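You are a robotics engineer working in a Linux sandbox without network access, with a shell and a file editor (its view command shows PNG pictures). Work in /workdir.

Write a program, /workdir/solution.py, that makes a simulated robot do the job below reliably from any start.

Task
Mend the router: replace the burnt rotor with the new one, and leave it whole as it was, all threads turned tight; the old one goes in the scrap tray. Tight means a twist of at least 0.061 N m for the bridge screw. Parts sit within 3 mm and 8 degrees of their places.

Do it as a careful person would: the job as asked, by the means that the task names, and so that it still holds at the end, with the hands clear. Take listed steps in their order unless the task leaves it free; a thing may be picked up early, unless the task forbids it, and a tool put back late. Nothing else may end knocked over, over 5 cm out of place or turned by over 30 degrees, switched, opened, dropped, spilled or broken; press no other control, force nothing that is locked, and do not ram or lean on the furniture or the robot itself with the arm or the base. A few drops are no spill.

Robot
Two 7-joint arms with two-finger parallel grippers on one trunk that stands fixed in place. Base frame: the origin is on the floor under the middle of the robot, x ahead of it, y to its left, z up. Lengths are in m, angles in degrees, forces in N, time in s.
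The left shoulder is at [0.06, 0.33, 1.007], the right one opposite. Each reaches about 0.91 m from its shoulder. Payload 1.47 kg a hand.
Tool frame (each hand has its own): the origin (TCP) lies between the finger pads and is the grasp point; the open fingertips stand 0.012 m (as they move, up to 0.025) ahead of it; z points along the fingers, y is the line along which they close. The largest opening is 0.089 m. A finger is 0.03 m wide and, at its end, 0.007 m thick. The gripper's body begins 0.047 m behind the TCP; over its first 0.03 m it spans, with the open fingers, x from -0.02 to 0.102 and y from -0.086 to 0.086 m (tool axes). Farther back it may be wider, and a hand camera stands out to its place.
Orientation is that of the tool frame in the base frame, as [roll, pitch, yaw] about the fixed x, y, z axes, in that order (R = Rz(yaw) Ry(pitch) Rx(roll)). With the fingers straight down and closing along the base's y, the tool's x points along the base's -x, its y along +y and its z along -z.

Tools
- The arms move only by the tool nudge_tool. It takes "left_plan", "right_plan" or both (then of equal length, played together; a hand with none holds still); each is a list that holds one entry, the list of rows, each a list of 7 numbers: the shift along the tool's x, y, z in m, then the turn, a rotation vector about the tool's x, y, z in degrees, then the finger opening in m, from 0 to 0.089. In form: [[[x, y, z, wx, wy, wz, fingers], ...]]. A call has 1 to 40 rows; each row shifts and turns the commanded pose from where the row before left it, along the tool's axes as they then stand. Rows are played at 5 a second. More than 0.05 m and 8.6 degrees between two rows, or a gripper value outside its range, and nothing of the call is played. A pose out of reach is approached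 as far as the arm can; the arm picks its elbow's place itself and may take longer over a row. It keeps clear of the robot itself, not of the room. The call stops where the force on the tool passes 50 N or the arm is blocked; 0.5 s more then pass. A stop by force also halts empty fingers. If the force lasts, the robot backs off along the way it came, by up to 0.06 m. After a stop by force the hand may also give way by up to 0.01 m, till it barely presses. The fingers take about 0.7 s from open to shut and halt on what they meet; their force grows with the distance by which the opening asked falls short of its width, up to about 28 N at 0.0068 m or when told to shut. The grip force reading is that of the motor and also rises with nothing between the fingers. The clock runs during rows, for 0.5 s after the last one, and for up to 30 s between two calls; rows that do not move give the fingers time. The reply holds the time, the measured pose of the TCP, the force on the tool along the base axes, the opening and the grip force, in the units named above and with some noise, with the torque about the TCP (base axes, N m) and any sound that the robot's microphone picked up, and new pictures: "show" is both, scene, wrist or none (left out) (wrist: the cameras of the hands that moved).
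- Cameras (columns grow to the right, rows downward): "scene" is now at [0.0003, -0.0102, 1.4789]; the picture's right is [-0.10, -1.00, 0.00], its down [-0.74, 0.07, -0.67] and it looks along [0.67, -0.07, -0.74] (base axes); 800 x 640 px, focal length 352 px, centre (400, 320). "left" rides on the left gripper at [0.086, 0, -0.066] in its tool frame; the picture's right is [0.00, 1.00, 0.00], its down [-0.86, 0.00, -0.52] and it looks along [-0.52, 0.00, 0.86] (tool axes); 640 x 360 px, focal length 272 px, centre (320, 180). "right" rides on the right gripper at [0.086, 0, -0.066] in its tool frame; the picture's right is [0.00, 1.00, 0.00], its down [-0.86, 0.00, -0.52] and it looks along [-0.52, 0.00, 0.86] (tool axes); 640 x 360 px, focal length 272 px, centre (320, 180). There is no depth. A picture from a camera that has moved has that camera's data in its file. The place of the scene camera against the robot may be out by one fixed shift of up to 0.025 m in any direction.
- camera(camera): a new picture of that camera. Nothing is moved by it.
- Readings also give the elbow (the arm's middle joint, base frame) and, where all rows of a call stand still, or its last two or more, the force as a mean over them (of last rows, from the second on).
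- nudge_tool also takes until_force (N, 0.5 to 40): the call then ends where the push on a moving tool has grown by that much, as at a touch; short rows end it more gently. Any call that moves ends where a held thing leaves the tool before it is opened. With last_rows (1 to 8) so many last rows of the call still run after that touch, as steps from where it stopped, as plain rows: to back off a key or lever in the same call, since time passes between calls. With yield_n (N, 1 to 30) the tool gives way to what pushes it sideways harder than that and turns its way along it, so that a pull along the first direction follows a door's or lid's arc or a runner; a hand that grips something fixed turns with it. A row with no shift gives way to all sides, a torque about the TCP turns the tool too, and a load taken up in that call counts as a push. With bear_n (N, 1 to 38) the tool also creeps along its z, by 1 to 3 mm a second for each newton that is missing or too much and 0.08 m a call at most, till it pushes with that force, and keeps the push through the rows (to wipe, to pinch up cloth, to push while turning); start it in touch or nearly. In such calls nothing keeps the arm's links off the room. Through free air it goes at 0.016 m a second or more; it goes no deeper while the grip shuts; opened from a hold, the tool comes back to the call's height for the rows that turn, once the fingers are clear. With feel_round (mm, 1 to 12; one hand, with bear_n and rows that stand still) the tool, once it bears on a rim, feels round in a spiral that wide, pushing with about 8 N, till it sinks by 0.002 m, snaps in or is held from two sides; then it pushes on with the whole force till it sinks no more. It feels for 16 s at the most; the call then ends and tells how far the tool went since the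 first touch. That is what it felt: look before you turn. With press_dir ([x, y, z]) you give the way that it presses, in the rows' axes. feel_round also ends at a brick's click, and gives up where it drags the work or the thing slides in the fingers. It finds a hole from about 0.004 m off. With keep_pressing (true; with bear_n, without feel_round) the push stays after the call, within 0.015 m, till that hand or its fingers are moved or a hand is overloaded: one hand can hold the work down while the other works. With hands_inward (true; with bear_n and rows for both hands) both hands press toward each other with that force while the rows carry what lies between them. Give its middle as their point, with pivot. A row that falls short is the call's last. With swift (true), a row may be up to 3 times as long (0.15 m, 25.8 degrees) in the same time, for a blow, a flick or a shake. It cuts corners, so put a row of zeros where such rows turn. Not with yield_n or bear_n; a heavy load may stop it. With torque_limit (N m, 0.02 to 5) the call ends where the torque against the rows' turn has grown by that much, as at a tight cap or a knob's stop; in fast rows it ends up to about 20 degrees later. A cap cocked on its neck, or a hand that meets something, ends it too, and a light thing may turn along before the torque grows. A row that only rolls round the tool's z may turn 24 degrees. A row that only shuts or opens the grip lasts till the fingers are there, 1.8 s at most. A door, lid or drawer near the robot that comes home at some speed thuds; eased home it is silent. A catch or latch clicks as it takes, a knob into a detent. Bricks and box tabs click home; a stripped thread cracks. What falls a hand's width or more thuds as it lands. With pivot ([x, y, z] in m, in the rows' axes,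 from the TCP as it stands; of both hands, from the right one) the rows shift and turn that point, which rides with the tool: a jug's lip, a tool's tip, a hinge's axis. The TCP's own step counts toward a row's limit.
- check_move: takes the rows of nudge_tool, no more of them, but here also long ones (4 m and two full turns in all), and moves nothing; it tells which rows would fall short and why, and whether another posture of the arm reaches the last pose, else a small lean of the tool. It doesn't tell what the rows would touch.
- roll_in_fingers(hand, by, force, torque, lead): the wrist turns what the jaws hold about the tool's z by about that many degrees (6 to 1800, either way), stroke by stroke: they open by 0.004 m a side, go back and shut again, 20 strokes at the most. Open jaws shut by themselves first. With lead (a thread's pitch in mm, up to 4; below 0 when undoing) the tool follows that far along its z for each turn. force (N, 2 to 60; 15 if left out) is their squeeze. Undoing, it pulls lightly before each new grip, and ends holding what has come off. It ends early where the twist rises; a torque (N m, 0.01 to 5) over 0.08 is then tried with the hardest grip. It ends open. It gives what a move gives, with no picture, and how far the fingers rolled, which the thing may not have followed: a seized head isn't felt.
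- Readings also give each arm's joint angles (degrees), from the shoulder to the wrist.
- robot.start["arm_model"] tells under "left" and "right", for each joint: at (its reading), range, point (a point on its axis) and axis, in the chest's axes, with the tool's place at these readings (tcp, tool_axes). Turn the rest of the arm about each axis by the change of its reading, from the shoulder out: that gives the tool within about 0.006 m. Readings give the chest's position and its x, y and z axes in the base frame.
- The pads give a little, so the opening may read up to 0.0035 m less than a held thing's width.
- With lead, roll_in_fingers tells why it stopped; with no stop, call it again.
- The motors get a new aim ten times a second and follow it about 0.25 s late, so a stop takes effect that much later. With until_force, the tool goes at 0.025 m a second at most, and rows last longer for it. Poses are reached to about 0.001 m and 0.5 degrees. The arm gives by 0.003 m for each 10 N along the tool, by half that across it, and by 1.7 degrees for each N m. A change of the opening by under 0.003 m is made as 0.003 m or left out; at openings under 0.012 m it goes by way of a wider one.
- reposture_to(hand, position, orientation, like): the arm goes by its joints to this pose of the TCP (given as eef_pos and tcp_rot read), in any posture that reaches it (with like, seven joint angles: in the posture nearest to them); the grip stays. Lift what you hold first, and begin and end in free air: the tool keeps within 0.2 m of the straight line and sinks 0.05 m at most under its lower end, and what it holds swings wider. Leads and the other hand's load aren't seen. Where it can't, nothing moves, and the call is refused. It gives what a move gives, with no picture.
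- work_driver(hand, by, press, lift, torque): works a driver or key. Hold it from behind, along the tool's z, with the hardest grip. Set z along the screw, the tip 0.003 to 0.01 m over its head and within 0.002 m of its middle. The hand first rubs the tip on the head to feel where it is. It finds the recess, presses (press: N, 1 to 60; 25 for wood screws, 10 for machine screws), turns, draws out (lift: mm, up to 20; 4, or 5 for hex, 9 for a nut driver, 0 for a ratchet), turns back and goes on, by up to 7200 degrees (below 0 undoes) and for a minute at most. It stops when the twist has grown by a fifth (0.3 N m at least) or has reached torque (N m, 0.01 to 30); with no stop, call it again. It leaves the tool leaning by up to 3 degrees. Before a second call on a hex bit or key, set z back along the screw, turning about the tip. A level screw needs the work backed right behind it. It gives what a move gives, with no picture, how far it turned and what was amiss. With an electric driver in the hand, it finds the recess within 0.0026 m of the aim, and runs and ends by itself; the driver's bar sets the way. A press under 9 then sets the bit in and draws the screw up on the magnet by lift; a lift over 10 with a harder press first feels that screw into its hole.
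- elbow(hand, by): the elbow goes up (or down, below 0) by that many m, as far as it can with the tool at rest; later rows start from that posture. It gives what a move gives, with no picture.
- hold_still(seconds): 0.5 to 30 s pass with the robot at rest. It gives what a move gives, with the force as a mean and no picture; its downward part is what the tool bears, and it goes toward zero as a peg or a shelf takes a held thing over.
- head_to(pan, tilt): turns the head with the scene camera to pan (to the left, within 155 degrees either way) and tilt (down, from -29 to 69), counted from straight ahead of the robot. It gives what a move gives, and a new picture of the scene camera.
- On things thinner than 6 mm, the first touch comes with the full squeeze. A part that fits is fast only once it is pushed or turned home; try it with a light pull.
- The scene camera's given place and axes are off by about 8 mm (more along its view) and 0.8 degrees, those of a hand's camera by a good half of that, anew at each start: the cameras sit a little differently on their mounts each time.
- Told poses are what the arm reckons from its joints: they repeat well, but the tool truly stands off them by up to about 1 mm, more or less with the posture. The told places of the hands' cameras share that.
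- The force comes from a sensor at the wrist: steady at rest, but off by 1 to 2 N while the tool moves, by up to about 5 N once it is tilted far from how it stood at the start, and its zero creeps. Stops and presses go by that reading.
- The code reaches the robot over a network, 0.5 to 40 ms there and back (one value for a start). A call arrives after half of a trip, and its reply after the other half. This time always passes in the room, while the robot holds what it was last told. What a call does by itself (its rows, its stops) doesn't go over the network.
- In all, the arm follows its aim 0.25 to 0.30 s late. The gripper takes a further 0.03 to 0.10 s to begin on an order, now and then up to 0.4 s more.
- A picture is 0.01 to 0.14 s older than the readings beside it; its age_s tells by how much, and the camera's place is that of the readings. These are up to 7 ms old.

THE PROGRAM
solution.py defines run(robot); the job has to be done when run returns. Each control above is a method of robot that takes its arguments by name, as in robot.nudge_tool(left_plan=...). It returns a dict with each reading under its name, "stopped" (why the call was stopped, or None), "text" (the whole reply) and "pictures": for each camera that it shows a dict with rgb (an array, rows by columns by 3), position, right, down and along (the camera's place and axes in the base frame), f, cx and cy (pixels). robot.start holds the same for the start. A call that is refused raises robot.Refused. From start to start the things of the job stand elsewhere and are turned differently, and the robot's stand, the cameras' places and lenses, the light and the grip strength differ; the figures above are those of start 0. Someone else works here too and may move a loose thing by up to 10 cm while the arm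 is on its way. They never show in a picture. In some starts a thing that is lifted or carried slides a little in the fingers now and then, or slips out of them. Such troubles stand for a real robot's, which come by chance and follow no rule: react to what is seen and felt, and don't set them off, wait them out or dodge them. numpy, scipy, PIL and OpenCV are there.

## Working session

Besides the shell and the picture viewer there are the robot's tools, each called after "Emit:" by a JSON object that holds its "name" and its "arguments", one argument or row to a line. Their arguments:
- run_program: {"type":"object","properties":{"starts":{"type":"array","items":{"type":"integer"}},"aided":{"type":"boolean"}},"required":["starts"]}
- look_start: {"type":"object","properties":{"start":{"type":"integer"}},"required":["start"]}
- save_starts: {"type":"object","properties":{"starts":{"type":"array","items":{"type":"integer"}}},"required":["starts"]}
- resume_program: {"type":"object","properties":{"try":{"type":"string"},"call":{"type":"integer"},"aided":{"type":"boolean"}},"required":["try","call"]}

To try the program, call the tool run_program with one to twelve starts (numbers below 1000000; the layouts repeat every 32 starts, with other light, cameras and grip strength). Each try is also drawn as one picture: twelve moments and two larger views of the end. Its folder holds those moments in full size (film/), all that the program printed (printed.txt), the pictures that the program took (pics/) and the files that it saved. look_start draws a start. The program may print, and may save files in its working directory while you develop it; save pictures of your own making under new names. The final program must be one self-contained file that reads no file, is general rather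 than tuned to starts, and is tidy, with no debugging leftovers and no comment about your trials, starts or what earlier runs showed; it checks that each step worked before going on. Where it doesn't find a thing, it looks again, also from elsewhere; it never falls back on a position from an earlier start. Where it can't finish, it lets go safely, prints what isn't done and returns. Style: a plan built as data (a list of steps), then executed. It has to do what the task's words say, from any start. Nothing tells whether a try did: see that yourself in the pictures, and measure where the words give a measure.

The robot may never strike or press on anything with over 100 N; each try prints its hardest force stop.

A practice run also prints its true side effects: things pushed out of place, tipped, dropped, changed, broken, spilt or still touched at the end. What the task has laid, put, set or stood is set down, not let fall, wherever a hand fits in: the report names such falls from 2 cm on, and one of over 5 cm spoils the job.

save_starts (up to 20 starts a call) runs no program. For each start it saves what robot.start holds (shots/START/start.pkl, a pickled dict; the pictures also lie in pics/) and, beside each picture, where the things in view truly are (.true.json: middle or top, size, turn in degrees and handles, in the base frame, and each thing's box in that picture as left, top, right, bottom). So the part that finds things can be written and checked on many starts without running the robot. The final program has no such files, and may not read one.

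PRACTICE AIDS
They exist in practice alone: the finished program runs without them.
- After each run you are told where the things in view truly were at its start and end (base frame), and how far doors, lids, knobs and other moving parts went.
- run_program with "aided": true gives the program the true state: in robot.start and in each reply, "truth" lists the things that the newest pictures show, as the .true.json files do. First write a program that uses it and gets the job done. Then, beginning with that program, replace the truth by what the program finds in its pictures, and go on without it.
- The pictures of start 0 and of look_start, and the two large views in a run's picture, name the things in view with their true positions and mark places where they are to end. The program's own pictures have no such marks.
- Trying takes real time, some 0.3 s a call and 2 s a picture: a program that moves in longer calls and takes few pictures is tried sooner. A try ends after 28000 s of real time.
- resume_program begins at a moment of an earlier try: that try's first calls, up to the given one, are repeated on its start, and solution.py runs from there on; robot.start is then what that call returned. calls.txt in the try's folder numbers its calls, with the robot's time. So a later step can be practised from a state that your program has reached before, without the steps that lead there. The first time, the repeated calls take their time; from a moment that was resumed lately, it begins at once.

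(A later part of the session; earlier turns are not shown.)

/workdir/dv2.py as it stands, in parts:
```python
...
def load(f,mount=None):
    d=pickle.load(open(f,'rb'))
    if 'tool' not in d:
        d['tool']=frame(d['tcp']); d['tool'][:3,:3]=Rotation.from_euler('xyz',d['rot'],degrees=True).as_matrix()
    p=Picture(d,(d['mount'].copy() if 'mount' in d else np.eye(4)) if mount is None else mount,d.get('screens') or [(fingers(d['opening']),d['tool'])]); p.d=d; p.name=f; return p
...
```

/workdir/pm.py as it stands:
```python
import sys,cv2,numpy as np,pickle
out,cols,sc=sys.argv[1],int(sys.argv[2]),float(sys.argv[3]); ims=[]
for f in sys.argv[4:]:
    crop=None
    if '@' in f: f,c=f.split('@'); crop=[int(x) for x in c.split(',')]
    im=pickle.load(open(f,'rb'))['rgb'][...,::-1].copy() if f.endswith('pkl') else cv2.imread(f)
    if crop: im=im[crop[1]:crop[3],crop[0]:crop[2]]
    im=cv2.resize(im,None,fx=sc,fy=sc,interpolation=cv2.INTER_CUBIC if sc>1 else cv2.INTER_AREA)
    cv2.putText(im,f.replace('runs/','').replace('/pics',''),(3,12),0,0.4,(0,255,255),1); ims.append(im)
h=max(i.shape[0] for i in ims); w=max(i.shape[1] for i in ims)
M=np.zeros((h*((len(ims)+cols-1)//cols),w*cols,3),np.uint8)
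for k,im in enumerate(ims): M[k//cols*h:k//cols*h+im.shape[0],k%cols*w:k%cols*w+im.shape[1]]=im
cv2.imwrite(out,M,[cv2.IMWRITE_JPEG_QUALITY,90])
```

```bash
cd /workdir && cat runs/019_start8/printed.txt | cut -c1-220 | head -60; echo; cat runs/018_start8/printed.txt | cut -c1-220 | head -90
```

```text
 l [0.5581 0.063  0.9082] e [-0.5 -0.5 -1.8] [0.2 0.4 0.1] F [-0.2  0.1 -0.1] T [-0.01 -0.02 -0.01] g 0.0141 0.0 J7 -32.1  
fine l [0.559  0.0642 0.9102] e [-0.1  0.2 -1.6] [-0.   0.2  0.2] F [-0.2  0.   0.1] T [ 0.01 -0.03  0.  ] g 0.0141 0.1 J7 -32.3  
fine l [0.558  0.0634 0.9103] e [-0.7  0.1 -1.3] [-0.3  0.   0.3] F [-0.1 -0.1  0.1] T [ 0.04 -0.01 -0.01] g 0.0141 0.2 J7 -32.2  
 l [0.5579 0.0641 0.8849] e [-0.7  0.6 -0.8] [0.2 0.3 0.1] F [-0.8  1.3  2.3] T [0.05 0.   0.01] g 0.0141 0.1 J7 -32.7  
(array([-0.8,  1.3,  2.6]), np.float64(0.011))
25 (array([-0.7, -0.2,  2.9]), np.float64(0.016)) 0.0072 ([0.552, 0.071, 0.854], -84.0, 0)
20 (array([-0.4,  0.3,  3.2]), np.float64(0.028)) 0.0072 ([0.552, 0.071, 0.854], -88.0, 0)
15 (array([ 1.1, -0.8,  2.6]), np.float64(0.027)) 0.0072 ([0.552, 0.071, 0.854], -91.0, 0)
10 (array([ 0. , -0.3,  4.2]), np.float64(0.042)) 0.0076 ([0.552, 0.071, 0.854], -94.0, 0)
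5 (array([ 0.8, -0.1,  3.9]), np.float64(0.045)) 0.0076 ([0.552, 0.071, 0.854], -94.0, 0)
0 (array([-0.2,  0.1,  4.1]), np.float64(0.033)) 0.008 ([0.552, 0.071, 0.854], -95.0, 0)
-5 (array([0.8, 0.2, 3.1]), np.float64(0.022)) 0.008 ([0.552, 0.071, 0.854], -95.0, 0)
-10 (array([ 1.3, -0.2,  2.9]), np.float64(0.004)) 0.008 ([0.552, 0.071, 0.854], -95.0, 0)
-15 (array([ 1.5, -0. ,  2.8]), np.float64(-0.006)) 0.0084 ([0.552, 0.071, 0.854], -95.0, 0)
-20 (array([2. , 0.1, 2.6]), np.float64(-0.014)) 0.008 ([0.552, 0.071, 0.854], -95.0, 0)
-25 (array([1.6, 0.5, 2.8]), np.float64(-0.013)) 0.008 ([0.552, 0.071, 0.854], -95.0, 0)
-30 (array([2.8, 0. , 2.3]), np.float64(-0.02)) 0.008 ([0.552, 0.071, 0.854], -94.0, 0)
12 0.008 [2.5 0.2 2.2] [-81.0, -95.0]
12 0.008 [ 2.4 -0.4  2.5] [-81.0, -95.0]
7 0.008 [ 2.4 -0.7  1.9] [-81.0, -96.0]
7 0.008 [ 2.  -1.1  2.3] [-81.0, -96.0]
3 0.008 [ 2.2 -0.1  2.7] [-81.0, -96.0]
3 0.008 [2.6 0.2 2.4] [-81.0, -96.0]
3 0.008 [ 2.5 -0.1  3.1] [-81.0, -97.0]
3 0.008 [ 2.6 -0.1  2.7] [-81.0, -97.0]
(array([ 0.5, -1.3,  2.4]), np.float64(-0.008))
12 0.008 [1.2 1.2 3.3] [-94.0, -97.0]
12 0.008 [2.2 0.2 2.7] [-95.0, -97.0]
7 0.008 [1.4 0.6 3.1] [-95.0, -97.0]
7 0.008 [1.8 0.1 3.1] [-96.0, -97.0]
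3 0.008 [1.9 0.  3.3] [-96.0, -97.0]
3 0.008 [ 2.4 -0.7  2.7] [-96.0, -97.0]
3 0.008 [1.2 0.3 3.3] [-97.0, -97.0]
3 0.008 [ 2.4 -0.1  2.9] [-97.0, -96.0]

burnt rotor (0, 2) l [0.5484 0.0953 0.9301] e [-0.1 -0.9 73.1] [-0.2 -0.1 -0.2] F [ 0.1 -0.2 -3.4] T [ 0.02  0.   -0.01] g 0.0228 19.9 J7 -62.9  stopped in row 3 (left hand): the force on the tool changed by as much as w
     [([0.548, 0.097, 0.883], -81.0, 2)]
burnt rotor (2, 0) l [0.5506 0.0935 0.9002] e [ 0.1  0.5 43.2] [0.1 0.4 0.3] F [-0.8 -0.2 -2.5] T [-0.02  0.04 -0.02] g 0.0228 20.0 J7 -63.3  stopped in row 9 (left hand): the force on the tool changed by as much as was 
     [([0.55, 0.094, 0.854], -80.0, 1)]
burnt rotor (0, -3.5) l [0.5485 0.0905 0.9304] e [-0.1  0.3 73.4] [-0.2 -0.3  0. ] F [ 0.3 -0.2 -2.5] T [ 0.04 -0.04 -0.02] g 0.0228 19.9 J7 -62.0  stopped in row 3 (left hand): the force on the tool changed by as much a
     [([0.549, 0.091, 0.884], -81.0, 0)]
burnt rotor (3.5, 0) l [0.553  0.0938 0.9026] e [ 0.2 -0.1 45.6] [ 0.3 -0.2 -0.1] F [-0.2 -0.1 -2.6] T [ 0.   -0.03 -0.01] g 0.0228 19.7 J7 -63.4  stopped in row 9 (left hand): the force on the tool changed by as much as
     [([0.553, 0.094, 0.856], -81.0, 1)]
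burnt rotor (0, 0) l [0.5487 0.0939 0.8565] e [-0.2  0.3 -0.5] [-0.3  0.2 -0. ] F [-0.3 -0.2 -3.1] T [ 0.04 -0.06 -0.01] g 0.0228 20.0 J7 -64.3  
     [([0.549, 0.094, 0.81], -81.0, 0)]
REL [([0.549, 0.094, 0.81], -81.0, 0)]
brush ring (0, 1.5) l [0.5482 0.0955 0.8858] e [-0.3  0.4 33.8] [ 0.1  0.1 -0. ] F [ 0.  -0.1  0.9] T [ 0.02 -0.03 -0.02] g 0.0559 19.9 J7 -63.2  stopped in row 3 (left hand): the force on the tool changed by as much as 
     [([0.548, 0.096, 0.863], -81.0, 1)]
brush ring (1.5, 0) l [0.551  0.0942 0.886 ] e [ 0.5 -0.4 34. ] [-0.4  0.   0. ] F [-0.1  0.1  0.4] T [ 0.   -0.05  0.  ] g 0.0559 20.2 J7 -64.0  stopped in row 3 (left hand): the force on the tool changed by as much as 
     [([0.551, 0.094, 0.863], -81.0, 0)]
brush ring (0, -3) l [0.55   0.0911 0.8861] e [ 0.5  0.1 34.1] [0.1 0.1 0. ] F [-0.3 -0.1  0.7] T [ 0.04 -0.01 -0.01] g 0.0559 19.9 J7 -63.3  stopped in row 4 (left hand): the force on the tool changed by as much as was 
     [([0.55, 0.091, 0.863], -81.0, 1)]
brush ring (3, 0) l [0.5522 0.0931 0.886 ] e [-0.3 -0.3 34. ] [ 0.2 -0.4  0. ] F [ 0.2 -0.3  0.4] T [ 0.07  0.   -0.02] g 0.0559 19.9 J7 -63.5  stopped in row 4 (left hand): the force on the tool changed by as much as wa
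     [([0.552, 0.093, 0.863], -81.0, 0)]
brush ring (0, 0, 4) l [0.55   0.0938 0.8858] e [ 0.1 -0.3 33.8] [-0.   0.6 -0.2] F [ 0.1 -0.4  0.7] T [ 0.06 -0.01 -0.02] g 0.0559 19.6 J7 -59.9  stopped in row 4 (left hand): the force on the tool changed by as much as
     [([0.55, 0.094, 0.863], -77.0, 1)]
brush ring (0, 0) l [0.5499 0.094  0.8857] e [ 0.4  0.5 33.7] [ 0.2 -0.1 -0.1] F [-0.6 -0.1  0.4] T [ 0.04  0.   -0.01] g 0.0559 19.4 J7 -63.3  stopped in row 4 (left hand): the force on the tool changed by as much as wa
     [([0.55, 0.094, 0.863], -81.0, 0)]
REL [([0.548, 0.094, 0.835], -81.0, 0)]
bearing bridge (0, 1) l [0.5494 0.096  0.9029] e [-0.5  0.8 19.9] [-0.3 -0.4  0.1] F [-0.2  0.  -0.3] T [ 0.   -0.03 -0.02] g 0.0239 19.9 J7 -63.6  stopped in row 5 (left hand): the force on the tool changed by as much a
     [([0.55, 0.095, 0.876], -82.0, 1)]
bearing bridge (1, 0) l [0.5499 0.094  0.8898] e [-0.4 -1.7  6.8] [0.3 0.2 0.1] F [-0.8  0.1  0.6] T [ 0.03 -0.04 -0.02] g 0.0239 19.6 J7 -63.3  stopped in row 12 (left hand): the force on the tool changed by as much as 
     [([0.55, 0.093, 0.863], -82.0, 1)]
bearing bridge (0, -2) l [0.5493 0.0925 0.9008] e [ 0.2  1.3 17.8] [-0.2  0.1 -0.4] F [-0.7  0.4 -0.3] T [ 0.01 -0.04 -0.01] g 0.0239 19.8 J7 -62.9  stopped in row 6 (left hand): the force on the tool changed by as much 
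     [([0.549, 0.092, 0.874], -82.0, 1)]
bearing bridge (-2, 0) l [0.5478 0.0942 0.885 ] e [ 0.6 -0.6  2. ] [ 0.1 -0.3  0.4] F [0.9 0.4 1.1] T [ 0.03 -0.1   0.03] g 0.0239 19.8 J7 -62.6  stopped in row 13 (left hand): the force on the tool changed by as much as
     [([0.548, 0.094, 0.858], -82.0, 0)]
bearing bridge (0, 0, 3) l [0.5496 0.0944 0.9031] e [-0.6 -0.1 20.1] [ 0.2  0.  -0. ] F [-0.8  0.1  0.3] T [-0.01 -0.02 -0.02] g 0.0239 19.8 J7 -58.9  stopped in row 5 (left hand): the force on the tool changed by as muc
     [([0.55, 0.094, 0.874], -81.0, 9)]
bearing bridge (0, 0, -5) l [0.5486 0.0938 0.8951] e [-0.1 -0.1 12.1] [-0.4  0.1 -0.2] F [-0.3  0.  -0.3] T [ 0.   -0.03 -0.01] g 0.0239 19.9 J7 -67.5  stopped in row 9 (left hand): the force on the tool changed by as mu
     [([0.549, 0.093, 0.866], -89.0, 7)]
bearing bridge (0, 0) l [0.5477 0.095  0.8901] e [-0.5  0.5  7.1] [ 0.4 -0.   0.1] F [-0.5 -0.4  0.4] T [0.03 0.01 0.01] g 0.0239 19.7 J7 -62.5  stopped in row 12 (left hand): the force on the tool changed by as much as 
     [([0.548, 0.094, 0.861], -84.0, 5)]
REL [([0.548, 0.093, 0.858], -81.0, 0)] [([0.543, 0.116, 0.862], 163.0, 16), ([0.552, 0.071, 0.859], 149.0, 0)]
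```

```bash
cd /workdir && python pm.py v/a.jpg 3 0.8 runs/016_start8/{a,b,c,d}.pkl runs/017_start8/{a,b,c,d,e,f,g,h,i}.pkl runs/018_start8/{a,b}.pkl && python - <<'E'
import pickle
d=pickle.load(open('shots/0/start.pkl','rb'))
print({k:(v if k not in('pictures','arm_model','text') else '...') for k,v in d.items()})
import json
print(json.load(open('shots/0/pics/000_scene.true.json')))
E
```

```text
{'stopped': None, 'text': '...', 'time_s': 0.0, 'left_eef_pos': [0.3776, 0.1031, 1.0716], 'left_tcp_rot': [180.0, 0.0, -180.0], 'left_force': [0.0, 0.0, 0.0], 'left_torque': [0.0, 0.0, 0.0], 'left_opening': 0.0887, 'left_grip_force': 0.1, 'left_joint angles': [52.9, -17.8, -14.6, 117.3, -4.5, 80.1, -140.3], 'left_elbow': [0.0461, 0.3708, 1.3009], 'right_eef_pos': [0.3658, -0.1411, 1.1173], 'right_tcp_rot': [180.0, 0.0, 180.0], 'right_force': [0.0, 0.0, 0.0], 'right_torque': [0.0, 0.0, 0.0], 'right_opening': 0.0887, 'right_grip_force': 0.1, 'right_joint angles': [57.9, -23.9, -19.9, 113.9, -7.9, 88.8, -140.2], 'right_elbow': [0.0359, -0.4019, 1.2951], 'chest position': [0.0001, 0.0001, 1.007], 'chest axes': [[1.0, -0.0002, 0.0], [0.0002, 1.0, 0.0], [0.0, 0.0, 1.0]], 'head pan, tilt': [-5.7, 47.8], 'pictures': '...', 'arm_model': '...'}
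{'time_s': 0.0, 'things': [{'name': 'new rotor', 'centre': [0.631, 0.18, 0.8], 'size': [0.035, 0.035, 0.12], 'yaw': 177.0, 'tilt': 0, 'foot_top_z': [0.74, 0.86], 'box': [300, 311, 317, 340]}, {'name': 'router cap', 'centre': [0.649, -0.006, 0.856], 'size': [0.066, 0.066, 0.076], 'yaw': -81.0, 'tilt': 0, 'foot_top_z': [0.818, 0.894], 'box': [366, 280, 394, 317]}, {'name': 'scrap tray inside', 'top': [0.553, -0.302, 0.744], 'size': [0.16, 0.08], 'yaw': -63.0}, {'name': 'scrap tray', 'centre': [0.553, -0.302, 0.754], 'size': [0.17, 0.09, 0.028], 'yaw': -63.0, 'tilt': 0, 'foot_top_z': [0.74, 0.768], 'box': [464, 317, 537, 372]}]}
```

View /workdir/v/a.jpg

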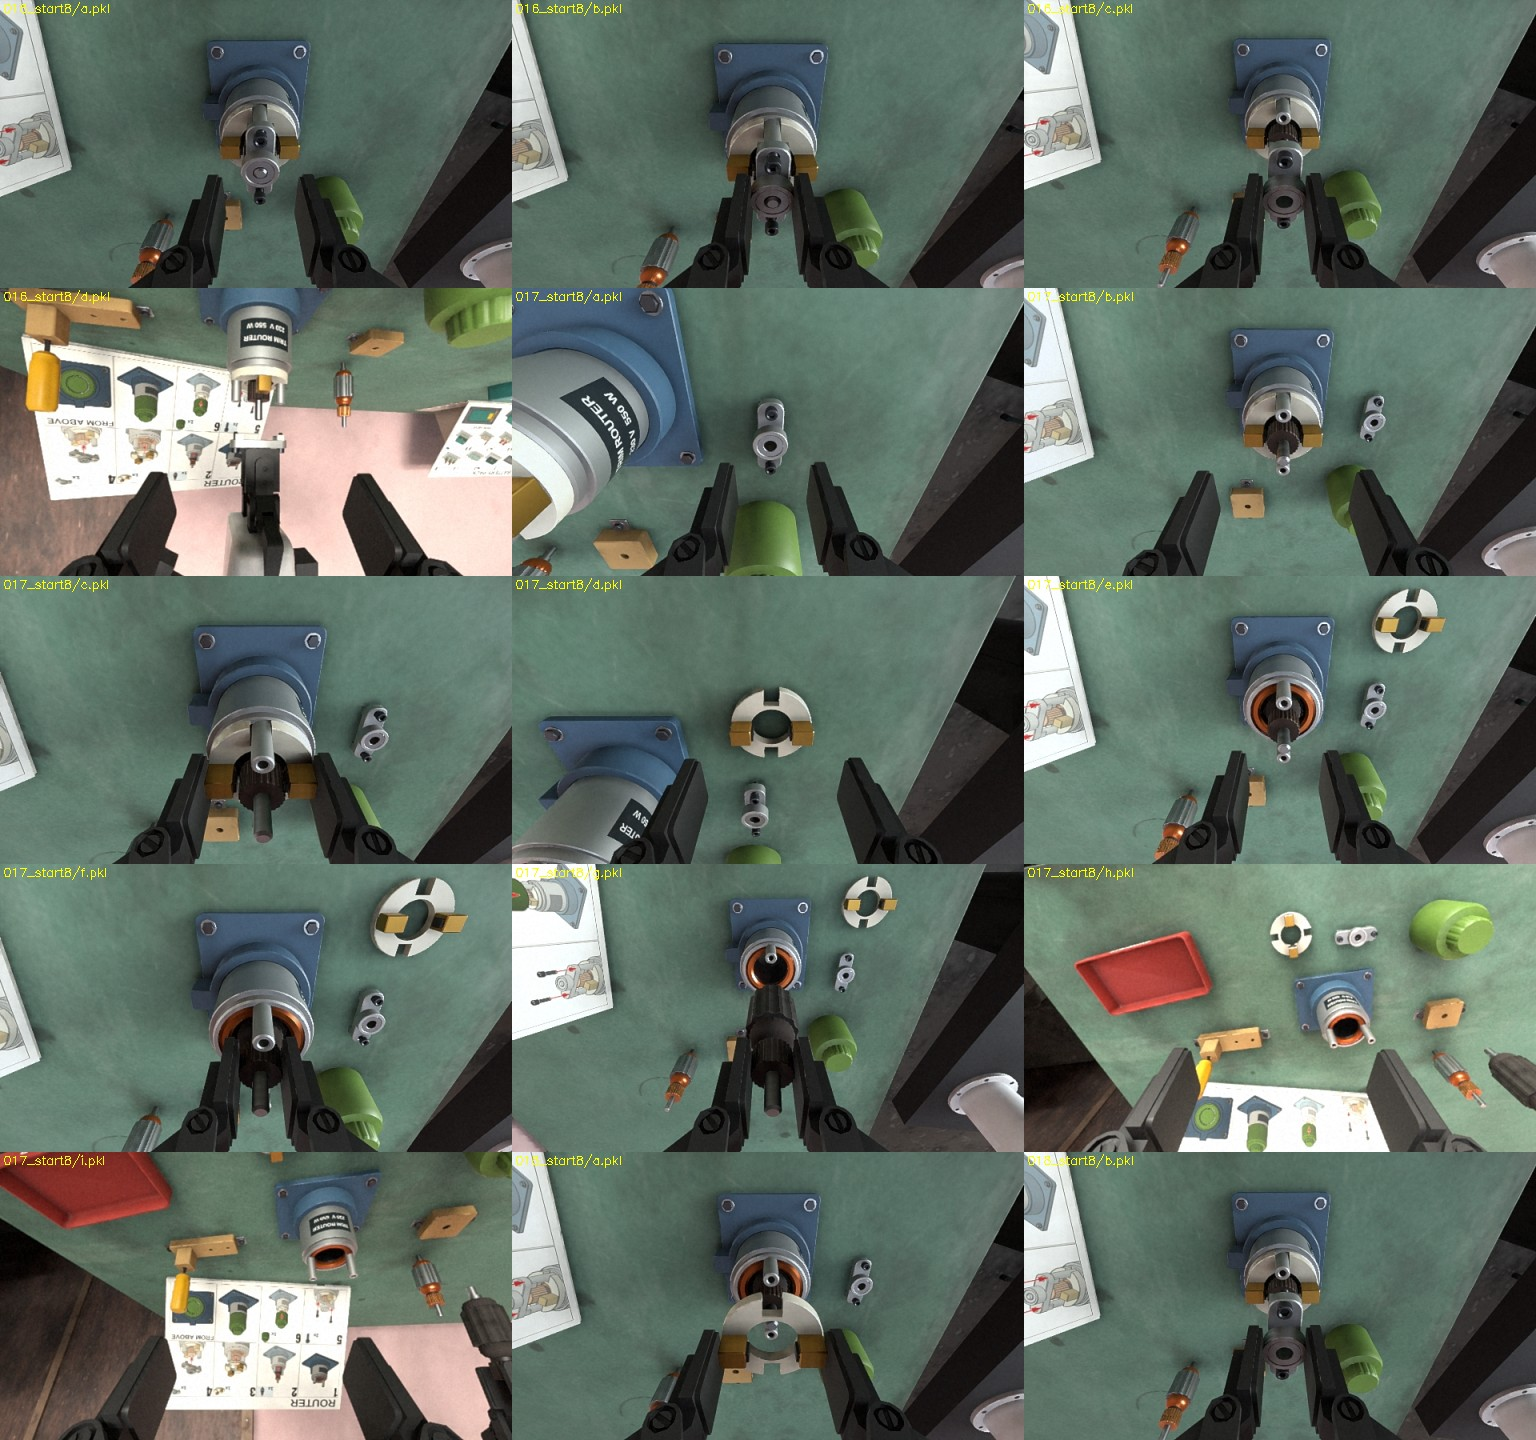

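```bash
cd /workdir && cat > lay.py <<'E'
import json,glob,pickle,numpy as np
LAY={}
for s in range(32):
    T={}
    for f in glob.glob(f'/workdir/shots/{s}/pics/*.true.json'):
        for t in json.load(open(f))['things']: T[t['name']]=t
    d=pickle.load(open(f'/workdir/shots/{s}/start.pkl','rb'))
    LAY[s]=(T,d)
if __name__=='__main__':
    SL=np.array([.06,.33]);SR=np.array([.06,-.33])
    for s,(T,d) in LAY.items():
        def c(n): return np.array(T[n]['centre'][:2]) if n in T else np.array([np.nan]*2)
        r,n,t,v=c('router cap'),c('new rotor'),c('scrap tray'),c('hex screwdriver')
        f=lambda a:'(%.3f,%6.3f)'%tuple(a)
        print('%2d'%s,'R',f(r),'L%.3f R%.3f'%(np.linalg.norm(r-SL),np.linalg.norm(r-SR)),'N',f(n-r),'L%.3f'%np.linalg.norm(n-SL),'T',f(t-r),'%4d'%T.get('scrap tray',{}).get('yaw',999),'L%.3f'%np.linalg.norm(t-SL),'D',f(v-r),'LH',np.round(d['left_eef_pos'],2),d['left_joint angles'][6],'RH',np.round(d['right_eef_pos'],2),d['right_joint angles'][6])
E
python lay.py; grep -rn "check_move" old/*.py | head; grep -h -i "check_move" runs/*/calls.txt | head -3
```

```text
 0 R (0.649,-0.006) L0.678 R0.672 N (-0.018, 0.186) L0.590 T (-0.096,-0.296)  -63 L0.802 D (nan,   nan) LH [0.38 0.1  1.07] -140.3 RH [ 0.37 -0.14  1.12] -140.2
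 1 R (0.599, 0.044) L0.610 R0.656 N (-0.100,-0.009) L0.529 T (-0.070,-0.167)  -73 L0.652 D (0.083,-0.210) LH [0.37 0.13 1.17] -139.5 RH [ 0.37 -0.12  1.1 ] -139.5
 2 R (0.649, 0.044) L0.655 R0.698 N (0.109,-0.032) L0.767 T (-0.063,-0.275)  -47 L0.769 D (nan,   nan) LH [0.37 0.11 1.17] -142.0 RH [ 0.37 -0.13  1.12] -139.7
 3 R (0.699, 0.144) L0.666 R0.796 N (0.063, 0.165) L0.702 T (nan,   nan)  999 Lnan D (nan,   nan) LH [0.4  0.23 1.07] -143.9 RH [ 0.39 -0.06  1.17] -141.0
 4 R (0.699, 0.144) L0.666 R0.796 N (0.000, 0.224) L0.640 T (-0.078,-0.253)  -71 L0.712 D (nan,   nan) LH [0.38 0.26 1.11] -152.6 RH [ 0.38 -0.08  1.07] -141.2
 5 R (0.549,-0.006) L0.593 R0.587 N (0.113,-0.002) L0.690 T (-0.083,-0.191) -111 L0.665 D (0.083,-0.209) LH [0.38 0.1  1.15] -141.5 RH [ 0.34 -0.19  1.15] -137.8
 6 R (0.649,-0.006) L0.678 R0.672 N (-0.067, 0.238) L0.531 T (-0.139,-0.207)  -72 L0.705 D (nan,   nan) LH [0.37 0.12 1.12] -138.1 RH [ 0.36 -0.16  1.13] -140.9
 7 R (0.549, 0.144) L0.523 R0.681 N (0.001,-0.084) L0.559 T (-0.017,-0.274)  -73 L0.659 D (0.083,-0.210) LH [0.4  0.28 1.07] -156.1 RH [ 0.39 -0.07  1.11] -141.4
 8 R (0.549, 0.094) L0.543 R0.647 N (0.109, 0.208) L0.599 T (-0.050,-0.289)  -76 L0.684 D (0.083,-0.210) LH [0.33 0.21 1.14] -138.3 RH [ 0.37 -0.11  1.14] -140.5
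 9 R (0.649, 0.044) L0.655 R0.698 N (-0.075,-0.007) L0.592 T (nan,   nan)  999 Lnan D (nan,   nan) LH [0.36 0.15 1.16] -138.7 RH [ 0.35 -0.18  1.15] -138.1
10 R (0.549, 0.044) L0.566 R0.616 N (-0.096, 0.249) L0.395 T (-0.082,-0.213)  -70 L0.644 D (0.083,-0.210) LH [0.4  0.23 1.1 ] -135.3 RH [ 0.38 -0.11  1.09] -139.8
11 R (0.649,-0.006) L0.678 R0.672 N (-0.094,-0.047) L0.626 T (nan,   nan)  999 Lnan D (nan,   nan) LH [0.37 0.14 1.14] -137.7 RH [ 0.35 -0.18  1.12] -138.0
12 R (0.649, 0.094) L0.635 R0.726 N (0.117, 0.191) L0.707 T (-0.057,-0.309)  -54 L0.762 D (0.083,-0.209) LH [0.35 0.17 1.18] -136.1 RH [ 0.38 -0.1   1.09] -140.9
13 R (0.649,-0.006) L0.678 R0.672 N (-0.096, 0.073) L0.559 T (-0.078,-0.220) -108 L0.755 D (nan,   nan) LH [0.37 0.12 1.13] -141.2 RH [ 0.35 -0.17  1.1 ] -140.5
14 R (0.599, 0.144) L0.570 R0.718 N (0.023, 0.086) L0.571 T (-0.084,-0.175)  -48 L0.581 D (0.083,-0.210) LH [0.39 0.25 1.12] -139.4 RH [ 0.49 -0.09  1.15] -148.5
15 R (0.549, 0.094) L0.543 R0.647 N (-0.069, 0.152) L0.428 T (-0.086,-0.232)  -50 L0.618 D (0.083,-0.209) LH [0.39 0.25 1.11] -151.6 RH [ 0.38 -0.07  1.12] -141.3
16 R (0.649, 0.044) L0.655 R0.698 N (0.126, 0.044) L0.755 T (-0.100,-0.227)  -72 L0.709 D (nan,   nan) LH [0.37 0.14 1.13] -136.3 RH [ 0.36 -0.16  1.11] -140.4
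17 R (0.649, 0.044) L0.655 R0.698 N (0.030,-0.075) L0.717 T (-0.063,-0.326) -101 L0.807 D (0.083,-0.210) LH [0.45 0.67 1.08] 138.1 RH [ 0.41 -0.22  1.1 ] -139.4
18 R (0.599,-0.006) L0.635 R0.629 N (-0.062, 0.070) L0.546 T (nan,   nan)  999 Lnan D (nan,   nan) LH [0.37 0.12 1.17] -141.8 RH [ 0.36 -0.16  1.16] -139.8
19 R (0.649, 0.044) L0.655 R0.698 N (0.091, 0.021) L0.730 T (nan,   nan)  999 Lnan D (nan,   nan) LH [0.37 0.13 1.16] -145.2 RH [ 0.35 -0.18  1.17] -138.6
20 R (0.549,-0.006) L0.593 R0.587 N (-0.046, 0.131) L0.488 T (nan,   nan)  999 Lnan D (0.083,-0.209) LH [0.36 0.16 1.1 ] -137.2 RH [ 0.34 -0.19  1.17] -138.2
21 R (0.549, 0.044) L0.566 R0.616 N (-0.040,-0.091) L0.586 T (-0.071,-0.311)  -95 L0.729 D (0.083,-0.210) LH [0.36 0.15 1.1 ] -140.9 RH [ 0.4  -0.24  1.09] -139.3
22 R (0.549,-0.056) L0.623 R0.561 N (0.091, 0.009) L0.692 T (-0.091,-0.173) -103 L0.686 D (0.083,-0.209) LH [0.37 0.11 1.14] -141.5 RH [ 0.35 -0.18  1.12] -138.1
23 R (0.649, 0.044) L0.655 R0.698 N (-0.159, 0.026) L0.502 T (-0.061,-0.244)  -71 L0.748 D (nan,   nan) LH [0.42 0.2  1.07] -153.8 RH [ 0.36 -0.15  1.12] -138.9
24 R (0.599, 0.044) L0.610 R0.656 N (-0.049, 0.167) L0.504 T (-0.101,-0.215)  -43 L0.665 D (0.083,-0.210) LH [0.34 0.2  1.15] -136.5 RH [ 0.37 -0.13  1.15] -141.0
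25 R (0.599,-0.006) L0.635 R0.629 N (-0.109, 0.084) L0.498 T (-0.070,-0.196) -114 L0.709 D (0.083,-0.210) LH [0.36 0.15 1.11] -135.6 RH [ 0.35 -0.17  1.12] -136.0
26 R (0.549, 0.144) L0.523 R0.681 N (0.082, 0.220) L0.572 T (-0.104,-0.205)  -94 L0.549 D (0.083,-0.210) LH [0.32 0.22 1.13] -136.2 RH [ 0.38 -0.07  1.08] -141.3
27 R (0.649, 0.044) L0.655 R0.698 N (-0.144, 0.109) L0.479 T (-0.148,-0.160)  -71 L0.627 D (nan,   nan) LH [0.36 0.17 1.14] -145.1 RH [ 0.36 -0.16  1.12] -140.9
28 R (0.649, 0.044) L0.655 R0.698 N (0.098, 0.037) L0.731 T (-0.061,-0.218)  -93 L0.730 D (nan,   nan) LH [0.36 0.14 1.15] -139.1 RH [ 0.37 -0.12  1.12] -139.7
29 R (0.549,-0.006) L0.593 R0.587 N (-0.166, 0.054) L0.429 T (-0.088,-0.238)  -95 L0.700 D (0.083,-0.210) LH [0.38 0.11 1.13] -141.3 RH [ 0.41 -0.22  1.09] -139.6
30 R (0.649, 0.044) L0.655 R0.698 N (0.077, 0.006) L0.722 T (-0.107,-0.272)  -63 L0.737 D (nan,   nan) LH [0.37 0.13 1.13] -138.6 RH [ 0.36 -0.16  1.1 ] -140.5
31 R (0.649, 0.094) L0.635 R0.726 N (-0.142, 0.022) L0.496 T (-0.129,-0.175)  -70 L0.617 D (0.083,-0.210) LH [0.35 0.17 1.16] -134.3 RH [ 0.38 -0.1   1.1 ] -140.3
```

```bash
cd /workdir && cat runs/021_start8/printed.txt | head -30 | cut -c1-200; cat runs/020_start2/printed.txt | cut -c1-230 | tail -32; head -5 runs/020_start2/calls.txt | cut -c1-200; ls runs/020_start2 runs/020_start2/film; grep -o "stopped in row.*" runs/*/printed.txt | sed 's/.*stopped in row [0-9]*//' | cut -c1-150 | sort | uniq -c | sort -rn | head
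```

```text
9 -3 before -2.96 after -0.39 F 3.37 0.0661 
9 -1.5 before -1.73 after -0.53 F 2.52 0.0661 
9 0 before -0.07 after -0.48 F -1.10 0.0661 
9 1.5 before 1.20 after 0.28 F -2.17 0.0661 pop
9 3 before 2.83 after 0.17 F -2.66 0.0661 snap
189 -3 before -2.91 after -0.45 F 2.80 0.0661 
189 -1.5 before -0.89 after -0.36 F 1.95 0.0661 
189 0 before 0.26 after -0.25 F -1.61 0.0661 
189 1.5 before 1.89 after -0.15 F -2.65 0.0661 
189 3 before 3.42 after -0.12 F -4.32 0.0661 
99 -3 before -2.77 after 0.47 F 7.40 0.0661 
99 -1.5 before -1.71 after 0.64 F 4.60 0.0661 
99 0 before -0.20 after 0.79 F 2.59 0.0661 
99 1.5 before 1.73 after 0.90 F -1.70 0.0661 
99 3 before 2.59 after 0.90 F -3.67 0.0661 
peck [-0.7  0.2  0.1] [ 0.6 -0.2 -0.1] [0.5 0.2 0.2] [-0.6 -0.3  0.1] [-0.4  0.   0.2]
peck [-0.1 -0.3  0.1] [0.  0.3 0.1] [-0.1 -0.1  0. ] [-0.2  0.4  0.3] [-0.2 -0.2 -0.2]
peck [-0.1 -0.4  0. ] [-0.2  0.1  0.1] [ 0.4  0.  -0.5] [0.  0.5 0.3] [0.  0.  0.2]
peck [-0.1  0.2  0.3] [ 0.1 -0.5 -0.6] [0.1 0.2 0.5] [-0.1  0.1 -0.1] [-0.2 -0.1  0.2]
flat [-0.4  0.   0.1] [-0.3 -0.2  0.1] [-0.3 -0.2  0.1] [0.7 0.3 0.1] [0.6 0.3 0. ] [-0.6 -0.5  0. ]
flat [-0.5 -0.2 -0.1] [-0.4 -0.1 -0.2] [ 0.8  0.2 -0.2] [ 0.8  0.1 -0.1] [-0.2 -0.2  0.3] [-0.2 -0.4  0.2]
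flat [ 0.  -0.2  0.1] [ 0.1 -0.2  0.2] [ 0.1 -0.1  0.1] [ 0.1 -0.2  0.1] [ 0.1 -0.2  0.1] [ 0.1 -0.1  0.1]
flat [ 0.5 -0.1 -0.1] [-0.6 -0.3  0.1] [0.3 0.2 0. ] [0.3 0.3 0.1] [0.3 0.3 0.1] [-0.6 -0.6  0.1]
               l [0.5394 0.1002 0.94  ] e [-0.2 -0.5  0.1] [-0.2 -0.1 -0.1] F [-0.3 -0.2  0. ] T [ 0.05 -0.05 -0.02] g 0.0749 0.0 J7 -69.2   t 136.6
               l [0.5394 0.1002 0.94  ] e [-0.2 -0.5  0.1] [-0.2 -0.1 -0.1] F [-0.1 -0.3 -0.2] T [ 0.05 -0.02 -0.02] g 0.0749 0.0 J7 -69.2   t 138.2
               l [0.5394 0.1003 0.94  ] e [-0.2 -0.4  0.1] [-0.2 -0.1 -0.1] F [-0.2  0.   0.1] T [ 0.01 -0.04 -0.01] g 0.0749 0.1 J7 -69.2   t 139.7
               l [0.5394 0.1003 0.94  ] e [-0.2 -0.4  0.1] [-0.2 -0.1 -0.1] F [0.  0.  0.3] T [ 0.01  0.   -0.01] g 0.0749 0.1 J7 -69.2   t 141.3
cal            l [0.5703 0.0313 0.9492] e [ 0.3 -0.2 -0.8] [0.1 0.  0. ] F [-0.4 -0.2  0.2] T [ 0.03 -0.04  0.01] g 0.0888 0.0 J7 -120.5   t 8.2
cal            l [0.6492 0.0436 0.96  ] e [ 0.2 -0.4  0. ] [ 0.3  0.  -0.1] F [0.3 0.4 0. ] T [-0.06  0.04  0.  ] g 0.0888 0.0 J7 -146.4   t 10.0
cal            l [0.6491 0.0438 0.9599] e [ 0.1 -0.2 -0.1] [ 0.  -0.1 -0.2] F [-0.2 -0.2  0.6] T [ 0.04 -0.03  0.  ] g 0.0888 0.1 J7 -61.3   t 13.4
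cal            l [0.649  0.0441 0.9598] e [ 0.   0.1 -0.2] [-0.1 -0.1 -0. ] F [0.1 0.  0.2] T [0.   0.01 0.  ] g 0.0888 0.2 J7 24.2   t 16.8
cal            l [0.6492 0.0442 0.9599] e [ 0.2  0.2 -0.1] [-0.1 -0.1  0.1] F [-0.2  0.   0.4] T [ 0.   -0.04  0.  ] g 0.0888 0.0 J7 109.3   t 20.2
cal            l [0.6377 0.113  0.9495] e [-0.3 -0.1 -0.5] [-0.2 -0.3 -0.1] F [-0.1  0.   0.6] T [ 0.01 -0.02  0.01] g 0.0888 0.1 J7 89.5   t 21.9
rot            l [0.6697 0.0518 0.9496] e [-0.  -0.4 -0.4] [0.1 0.  0. ] F [0.1 0.  0.7] T [0.   0.02 0.  ] g 0.0888 0.0 J7 22.7   t 25.3
rot            l [0.67   0.0518 0.95  ] e [ 0.3 -0.4  0. ] [ 0.  -0.3  0.1] F [-0.4  0.3  0.3] T [-0.04 -0.07  0.  ] g 0.0888 0.0 J7 -63.0   t 28.7
rot            l [0.6698 0.0518 0.9496] e [ 0.1 -0.4 -0.4] [ 0.  -0.2  0.1] F [-0.1  0.1  0.3] T [-0.01 -0.01  0.  ] g 0.0888 0.0 J7 -148.4   t 32.1
open           l [0.6491 0.0445 0.8657] e [ 0.1  0.5 -0.3] [-0.1 -0.   0. ] F [ 0.1 -0.2  0.5] T [0.03 0.01 0.  ] g 0.0888 0.2 J7 -148.2   t 33.9
shut           l [0.6492 0.0441 0.8662] e [0.2 0.1 0.2] [-0.1 -0.   0. ] F [-0.1 -0.1  0.7] T [ 0.03 -0.02  0.  ] g 0.0659 21.0 J7 -148.2   t 38.2
d 1            l [0.6492 0.0441 0.8662] e [ 0.4 -0.9  0.2] [-0.1 -0.   0. ] F [ 0.  -2.6  0.8] T [0.02 0.   0.02] g 0.0659 21.0 J7 -148.2   t 39.8
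      0.07 -2.24
d -1           l [0.6492 0.0441 0.8662] e [0.  1.1 0.2] [-0.1 -0.   0. ] F [-0.2  2.1  0.9] T [ 0.03 -0.01 -0.03] g 0.0659 20.1 J7 -148.2   t 41.4
      0.07 1.0
d 0            l [0.6492 0.0441 0.8662] e [0.2 0.1 0.2] [-0.1 -0.   0. ] F [0.  0.4 0.7] T [ 0.06 -0.02  0.  ] g 0.0659 20.7 J7 -148.2   t 42.9
      0.07 0.84
shut           l [0.6487 0.0435 0.8661] e [-0.3 -0.5  0.1] [ 0.1  0.  -0.1] F [-3.8  1.1  1.2] T [ 0.09 -0.06  0.  ] g 0.0659 21.1 J7 -64.1   t 50.8
d 1            l [0.6487 0.0436 0.8661] e [ 0.7 -0.2  0.1] [-0.   0.  -0.1] F [-0.4 -0.5  0. ] T [ 0.14 -0.02  0.  ] g 0.0659 20.8 J7 -64.1   t 52.4
      0.36 0.55
d -1           l [0.6487 0.0436 0.8661] e [-1.3 -0.6  0.1] [-0.   0.  -0.1] F [-3.3 -0.6  1. ] T [ 0.13 -0.08  0.03] g 0.0659 20.3 J7 -64.1   t 54.0
      0.36 3.25
d 0            l [0.6487 0.0436 0.8661] e [-0.3 -0.4  0.1] [-0.   0.  -0.1] F [-3.2 -0.5  0.7] T [ 0.11 -0.08  0.03] g 0.0659 20.8 J7 -64.1   t 55.5
      0.36 3.27
pop            l [0.6489 0.0441 0.878 ] e [-0.1  0.1  0. ] [-0.1 -0.  -0.1] F [ 0.3 -0.1 -0.5] T [0.03 0.04 0.  ] g 0.0659 21.3 J7 -64.0 pop  t 56.9
up             l [0.6489 0.044  0.9531] e [-0.1  0.   0.1] [-0.1 -0.  -0.1] F [0.2 0.1 0.3] T [-0.01  0.02 -0.01] g 0.0659 20.3 J7 -62.4   t 58.3
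MOVED router cap [0.649 0.044 0.856] [0.649 0.044 0.943] 58.3
down           l [0.6487 0.044  0.8844] e [-0.3  0.  -0.6] [-0.1 -0.  -0.1] F [-0.2 -0.3 -0.3] T [ 0.05 -0.04  0.  ] g 0.0659 21.0 J7 -64.2   t 60.3
push           l [0.6487 0.0434 0.8656] e [-0.3 -0.6  7.6] [-0.2 -0.  -0.1] F [-7.6  3.1 12.3] T [ 0.04  0.19 -0.03] g 0.0659 20.6 J7 -64.4 snap  t 63.6
[([0.649, 0.044, 0.856], -81.0, 0)]
[([0.649, 0.044, 0.856], -81.0, 0)]
real 63.255918979644775 1798269970.9059389
1 1.8 s nudge_tool
2 1.8 s camera
3 4.4 s nudge_tool
4 6.0 s nudge_tool
5 6.0 s camera
runs/020_start2:
cal0.pkl
cal1.pkl
cal2.pkl
cal3.pkl
cal4.pkl
cal5.pkl
calls.txt
capback.pkl
capheld.pkl
film
film.png
pics
printed.txt
rot0.pkl
rot1.pkl
rot2.pkl
solution.py
surveyL.pkl
surveyR.pkl

runs/020_start2/film:
00_0s.png
01_6s.png
02_13s.png
03_20s.png
04_25s.png
05_32s.png
06_38s.png
07_44s.png
08_50s.png
09_56s.png
10_64s.png
11_68s.png
     17  (left hand): the force on the tool changed by as much as was asked; the commanded pose now lies on the row's line, as far along as th
     13  (right hand): the force on the tool changed by as much as was asked; the commanded pose now lies on the row's line, as far along as t
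      8  (right hand): the force on the tool changed by as much as was asked; the commanded pose now lies on the row's line, as far along as the tool got
      5  (left hand): the force on the tool changed by as much as was asked; the commanded pose now lies on the row's line, as far along as t
      4  (left hand): the torque grew by the amount asked; the commanded pose is now the measured one
      1  (right hand): the held thing left the tool; the commanded pose is now the measured one
      1  (right hand): the force on the tool changed by as much as was asked; the commanded pose now lies on the row's line, as far along as 
      1  (right hand): the arm was blocked (forearm on something outside); the commanded pose is now t t 4.7
      1  (right hand): the arm was blocked (forearm on something outside); the commanded pose is now t t 4.4
      1  (left hand): the force on the tool changed by as much as was asked; the commanded pose now l t 64.5
```

```bash
cd /workdir && python pm.py v/a.jpg 3 0.8 runs/011_start8/{d0,d1,d2,d3,d4,w0}.pkl && python pm.py v/b.jpg 2 1 runs/017_start8/film/* 2>/dev/null; ls runs/017_start8/film; grep -n "" runs/013_start8/printed.txt | cut -c1-200 | head -50
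```

```text
00_124s.png
01_143s.png
02_152s.png
03_169s.png
04_196s.png
05_211s.png
06_252s.png
07_272s.png
08_308s.png
09_343s.png
10_362s.png
11_391s.png
1:-81 [0, 0] r [0.5522 0.0719 0.9581] e [-0.2  0.1  2.5] [-0.   0.2 -0.2] F [-0.3 -0.1  0.6] T [ 0.04 -0.05  0.  ] g 0.0258 19.8 J7 -67.4  stopped in row 10 (right hand): the force on the tool changed
2:-81 [1, 0] r [0.5532 0.0715 0.9613] e [ 0.1 -0.5  6.1] [ 0.1 -0.4 -0.2] F [-0.1  0.1  0.4] T [-0.01 -0.04 -0.01] g 0.0258 19.8 J7 -67.4  stopped in row 8 (right hand): the force on the tool changed 
3:-81 [-1, 0] r [0.5518 0.0714 0.9583] e [-0.1 -0.1  2.7] [0.1 0.1 0.3] F [-0.9 -0.4  3.1] T [-0.01  0.04 -0.01] g 0.0258 19.5 J7 -67.3  
4:-81 [0, 1] r [0.5528 0.0721 0.9614] e [ 0.2 -0.1  7. ] [0.1 0.1 0.3] F [-0.1  0.1  0.6] T [-0.01 -0.05  0.  ] g 0.0258 20.5 J7 -67.1  stopped in row 7 (right hand): the force on the tool changed by 
5:-81 [0, -1] r [0.5528 0.0706 0.9613] e [-0.   0.2  5.9] [-0.4  0.1 -0.2] F [-0.2  0.   0.4] T [ 0.   -0.05 -0.02] g 0.0258 19.6 J7 -67.1  stopped in row 8 (right hand): the force on the tool changed
6:-96 [0, 0] r [0.5519 0.0713 0.9602] e [ 0.1 -0.2  5.5] [ 0.4 -0.2 -0. ] F [0.  0.  0.5] T [ 0.02 -0.06 -0.01] g 0.0258 20.2 J7 -52.6  stopped in row 9 (right hand): the force on the tool changed by 
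7:-96 [1, 0] r [0.5535 0.0708 0.9613] e [ 0.2 -0.2  6.1] [-0.2  0.3  0.1] F [-0.1 -0.1  0.3] T [ 0.02 -0.05 -0.02] g 0.0258 20.3 J7 -52.7  stopped in row 8 (right hand): the force on the tool changed 
8:-96 [-1, 0] r [0.5513 0.0709 0.9612] e [-0.4  0.2  6.2] [-0.1 -0.1  0.1] F [-0.2  0.3  0.2] T [-0.02 -0.05  0.  ] g 0.0258 20.0 J7 -52.7  stopped in row 8 (right hand): the force on the tool changed
9:-96 [0, 1] r [0.5519 0.0721 0.9603] e [-0.1 -0.2  5.6] [-0.1 -0.1  0.1] F [-0.1  0.1  0.7] T [ 0.02 -0.03 -0.02] g 0.0258 20.2 J7 -52.6  stopped in row 9 (right hand): the force on the tool changed 
10:-96 [0, -1] r [0.5521 0.0713 0.9601] e [0.3 0.6 4.6] [ 0.5 -0.1 -0.4] F [0.  0.9 0.4] T [ 0.08 -0.08  0.01] g 0.0258 19.7 J7 -52.4  stopped in row 9 (right hand): the force on the tool changed by a
11:-111 [0, 0] r [0.553  0.0719 0.9612] e [ 0.2 -0.7  6.2] [-0.5 -0.1  0.2] F [ 0.1 -0.1  0.7] T [ 0.02 -0.03  0.  ] g 0.0258 20.4 J7 -37.8  stopped in row 8 (right hand): the force on the tool change
12:-111 [1, 0] r [0.5533 0.0704 0.9613] e [-0.5 -0.4  6.6] [ 0.4  0.5 -0.2] F [-0.1 -0.2  0.5] T [ 0.02 -0.06 -0.01] g 0.0258 20.1 J7 -38.1  stopped in row 8 (right hand): the force on the tool change
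13:-111 [-1, 0] r [0.5509 0.0712 0.9613] e [0.1 0.2 6. ] [-0.1 -0.1  0.3] F [ 0.  -0.1  0.6] T [ 0.03 -0.03 -0.02] g 0.0258 20.0 J7 -37.9  stopped in row 8 (right hand): the force on the tool changed 
14:-111 [0, 1] r [0.5532 0.0721 0.9615] e [0.4 0.1 6.2] [-0.1 -0.1 -0.2] F [-0.1  0.2  0.4] T [-0.01 -0.04  0.  ] g 0.0258 19.7 J7 -37.6  stopped in row 8 (right hand): the force on the tool changed b
15:-111 [0, -1] r [0.552  0.0697 0.9614] e [-0.8  0.   6.1] [-0.1  0.   0.3] F [-0.1  0.1  0.2] T [ 0.04 -0.05  0.  ] g 0.0258 19.7 J7 -38.4  stopped in row 7 (right hand): the force on the tool chang
```

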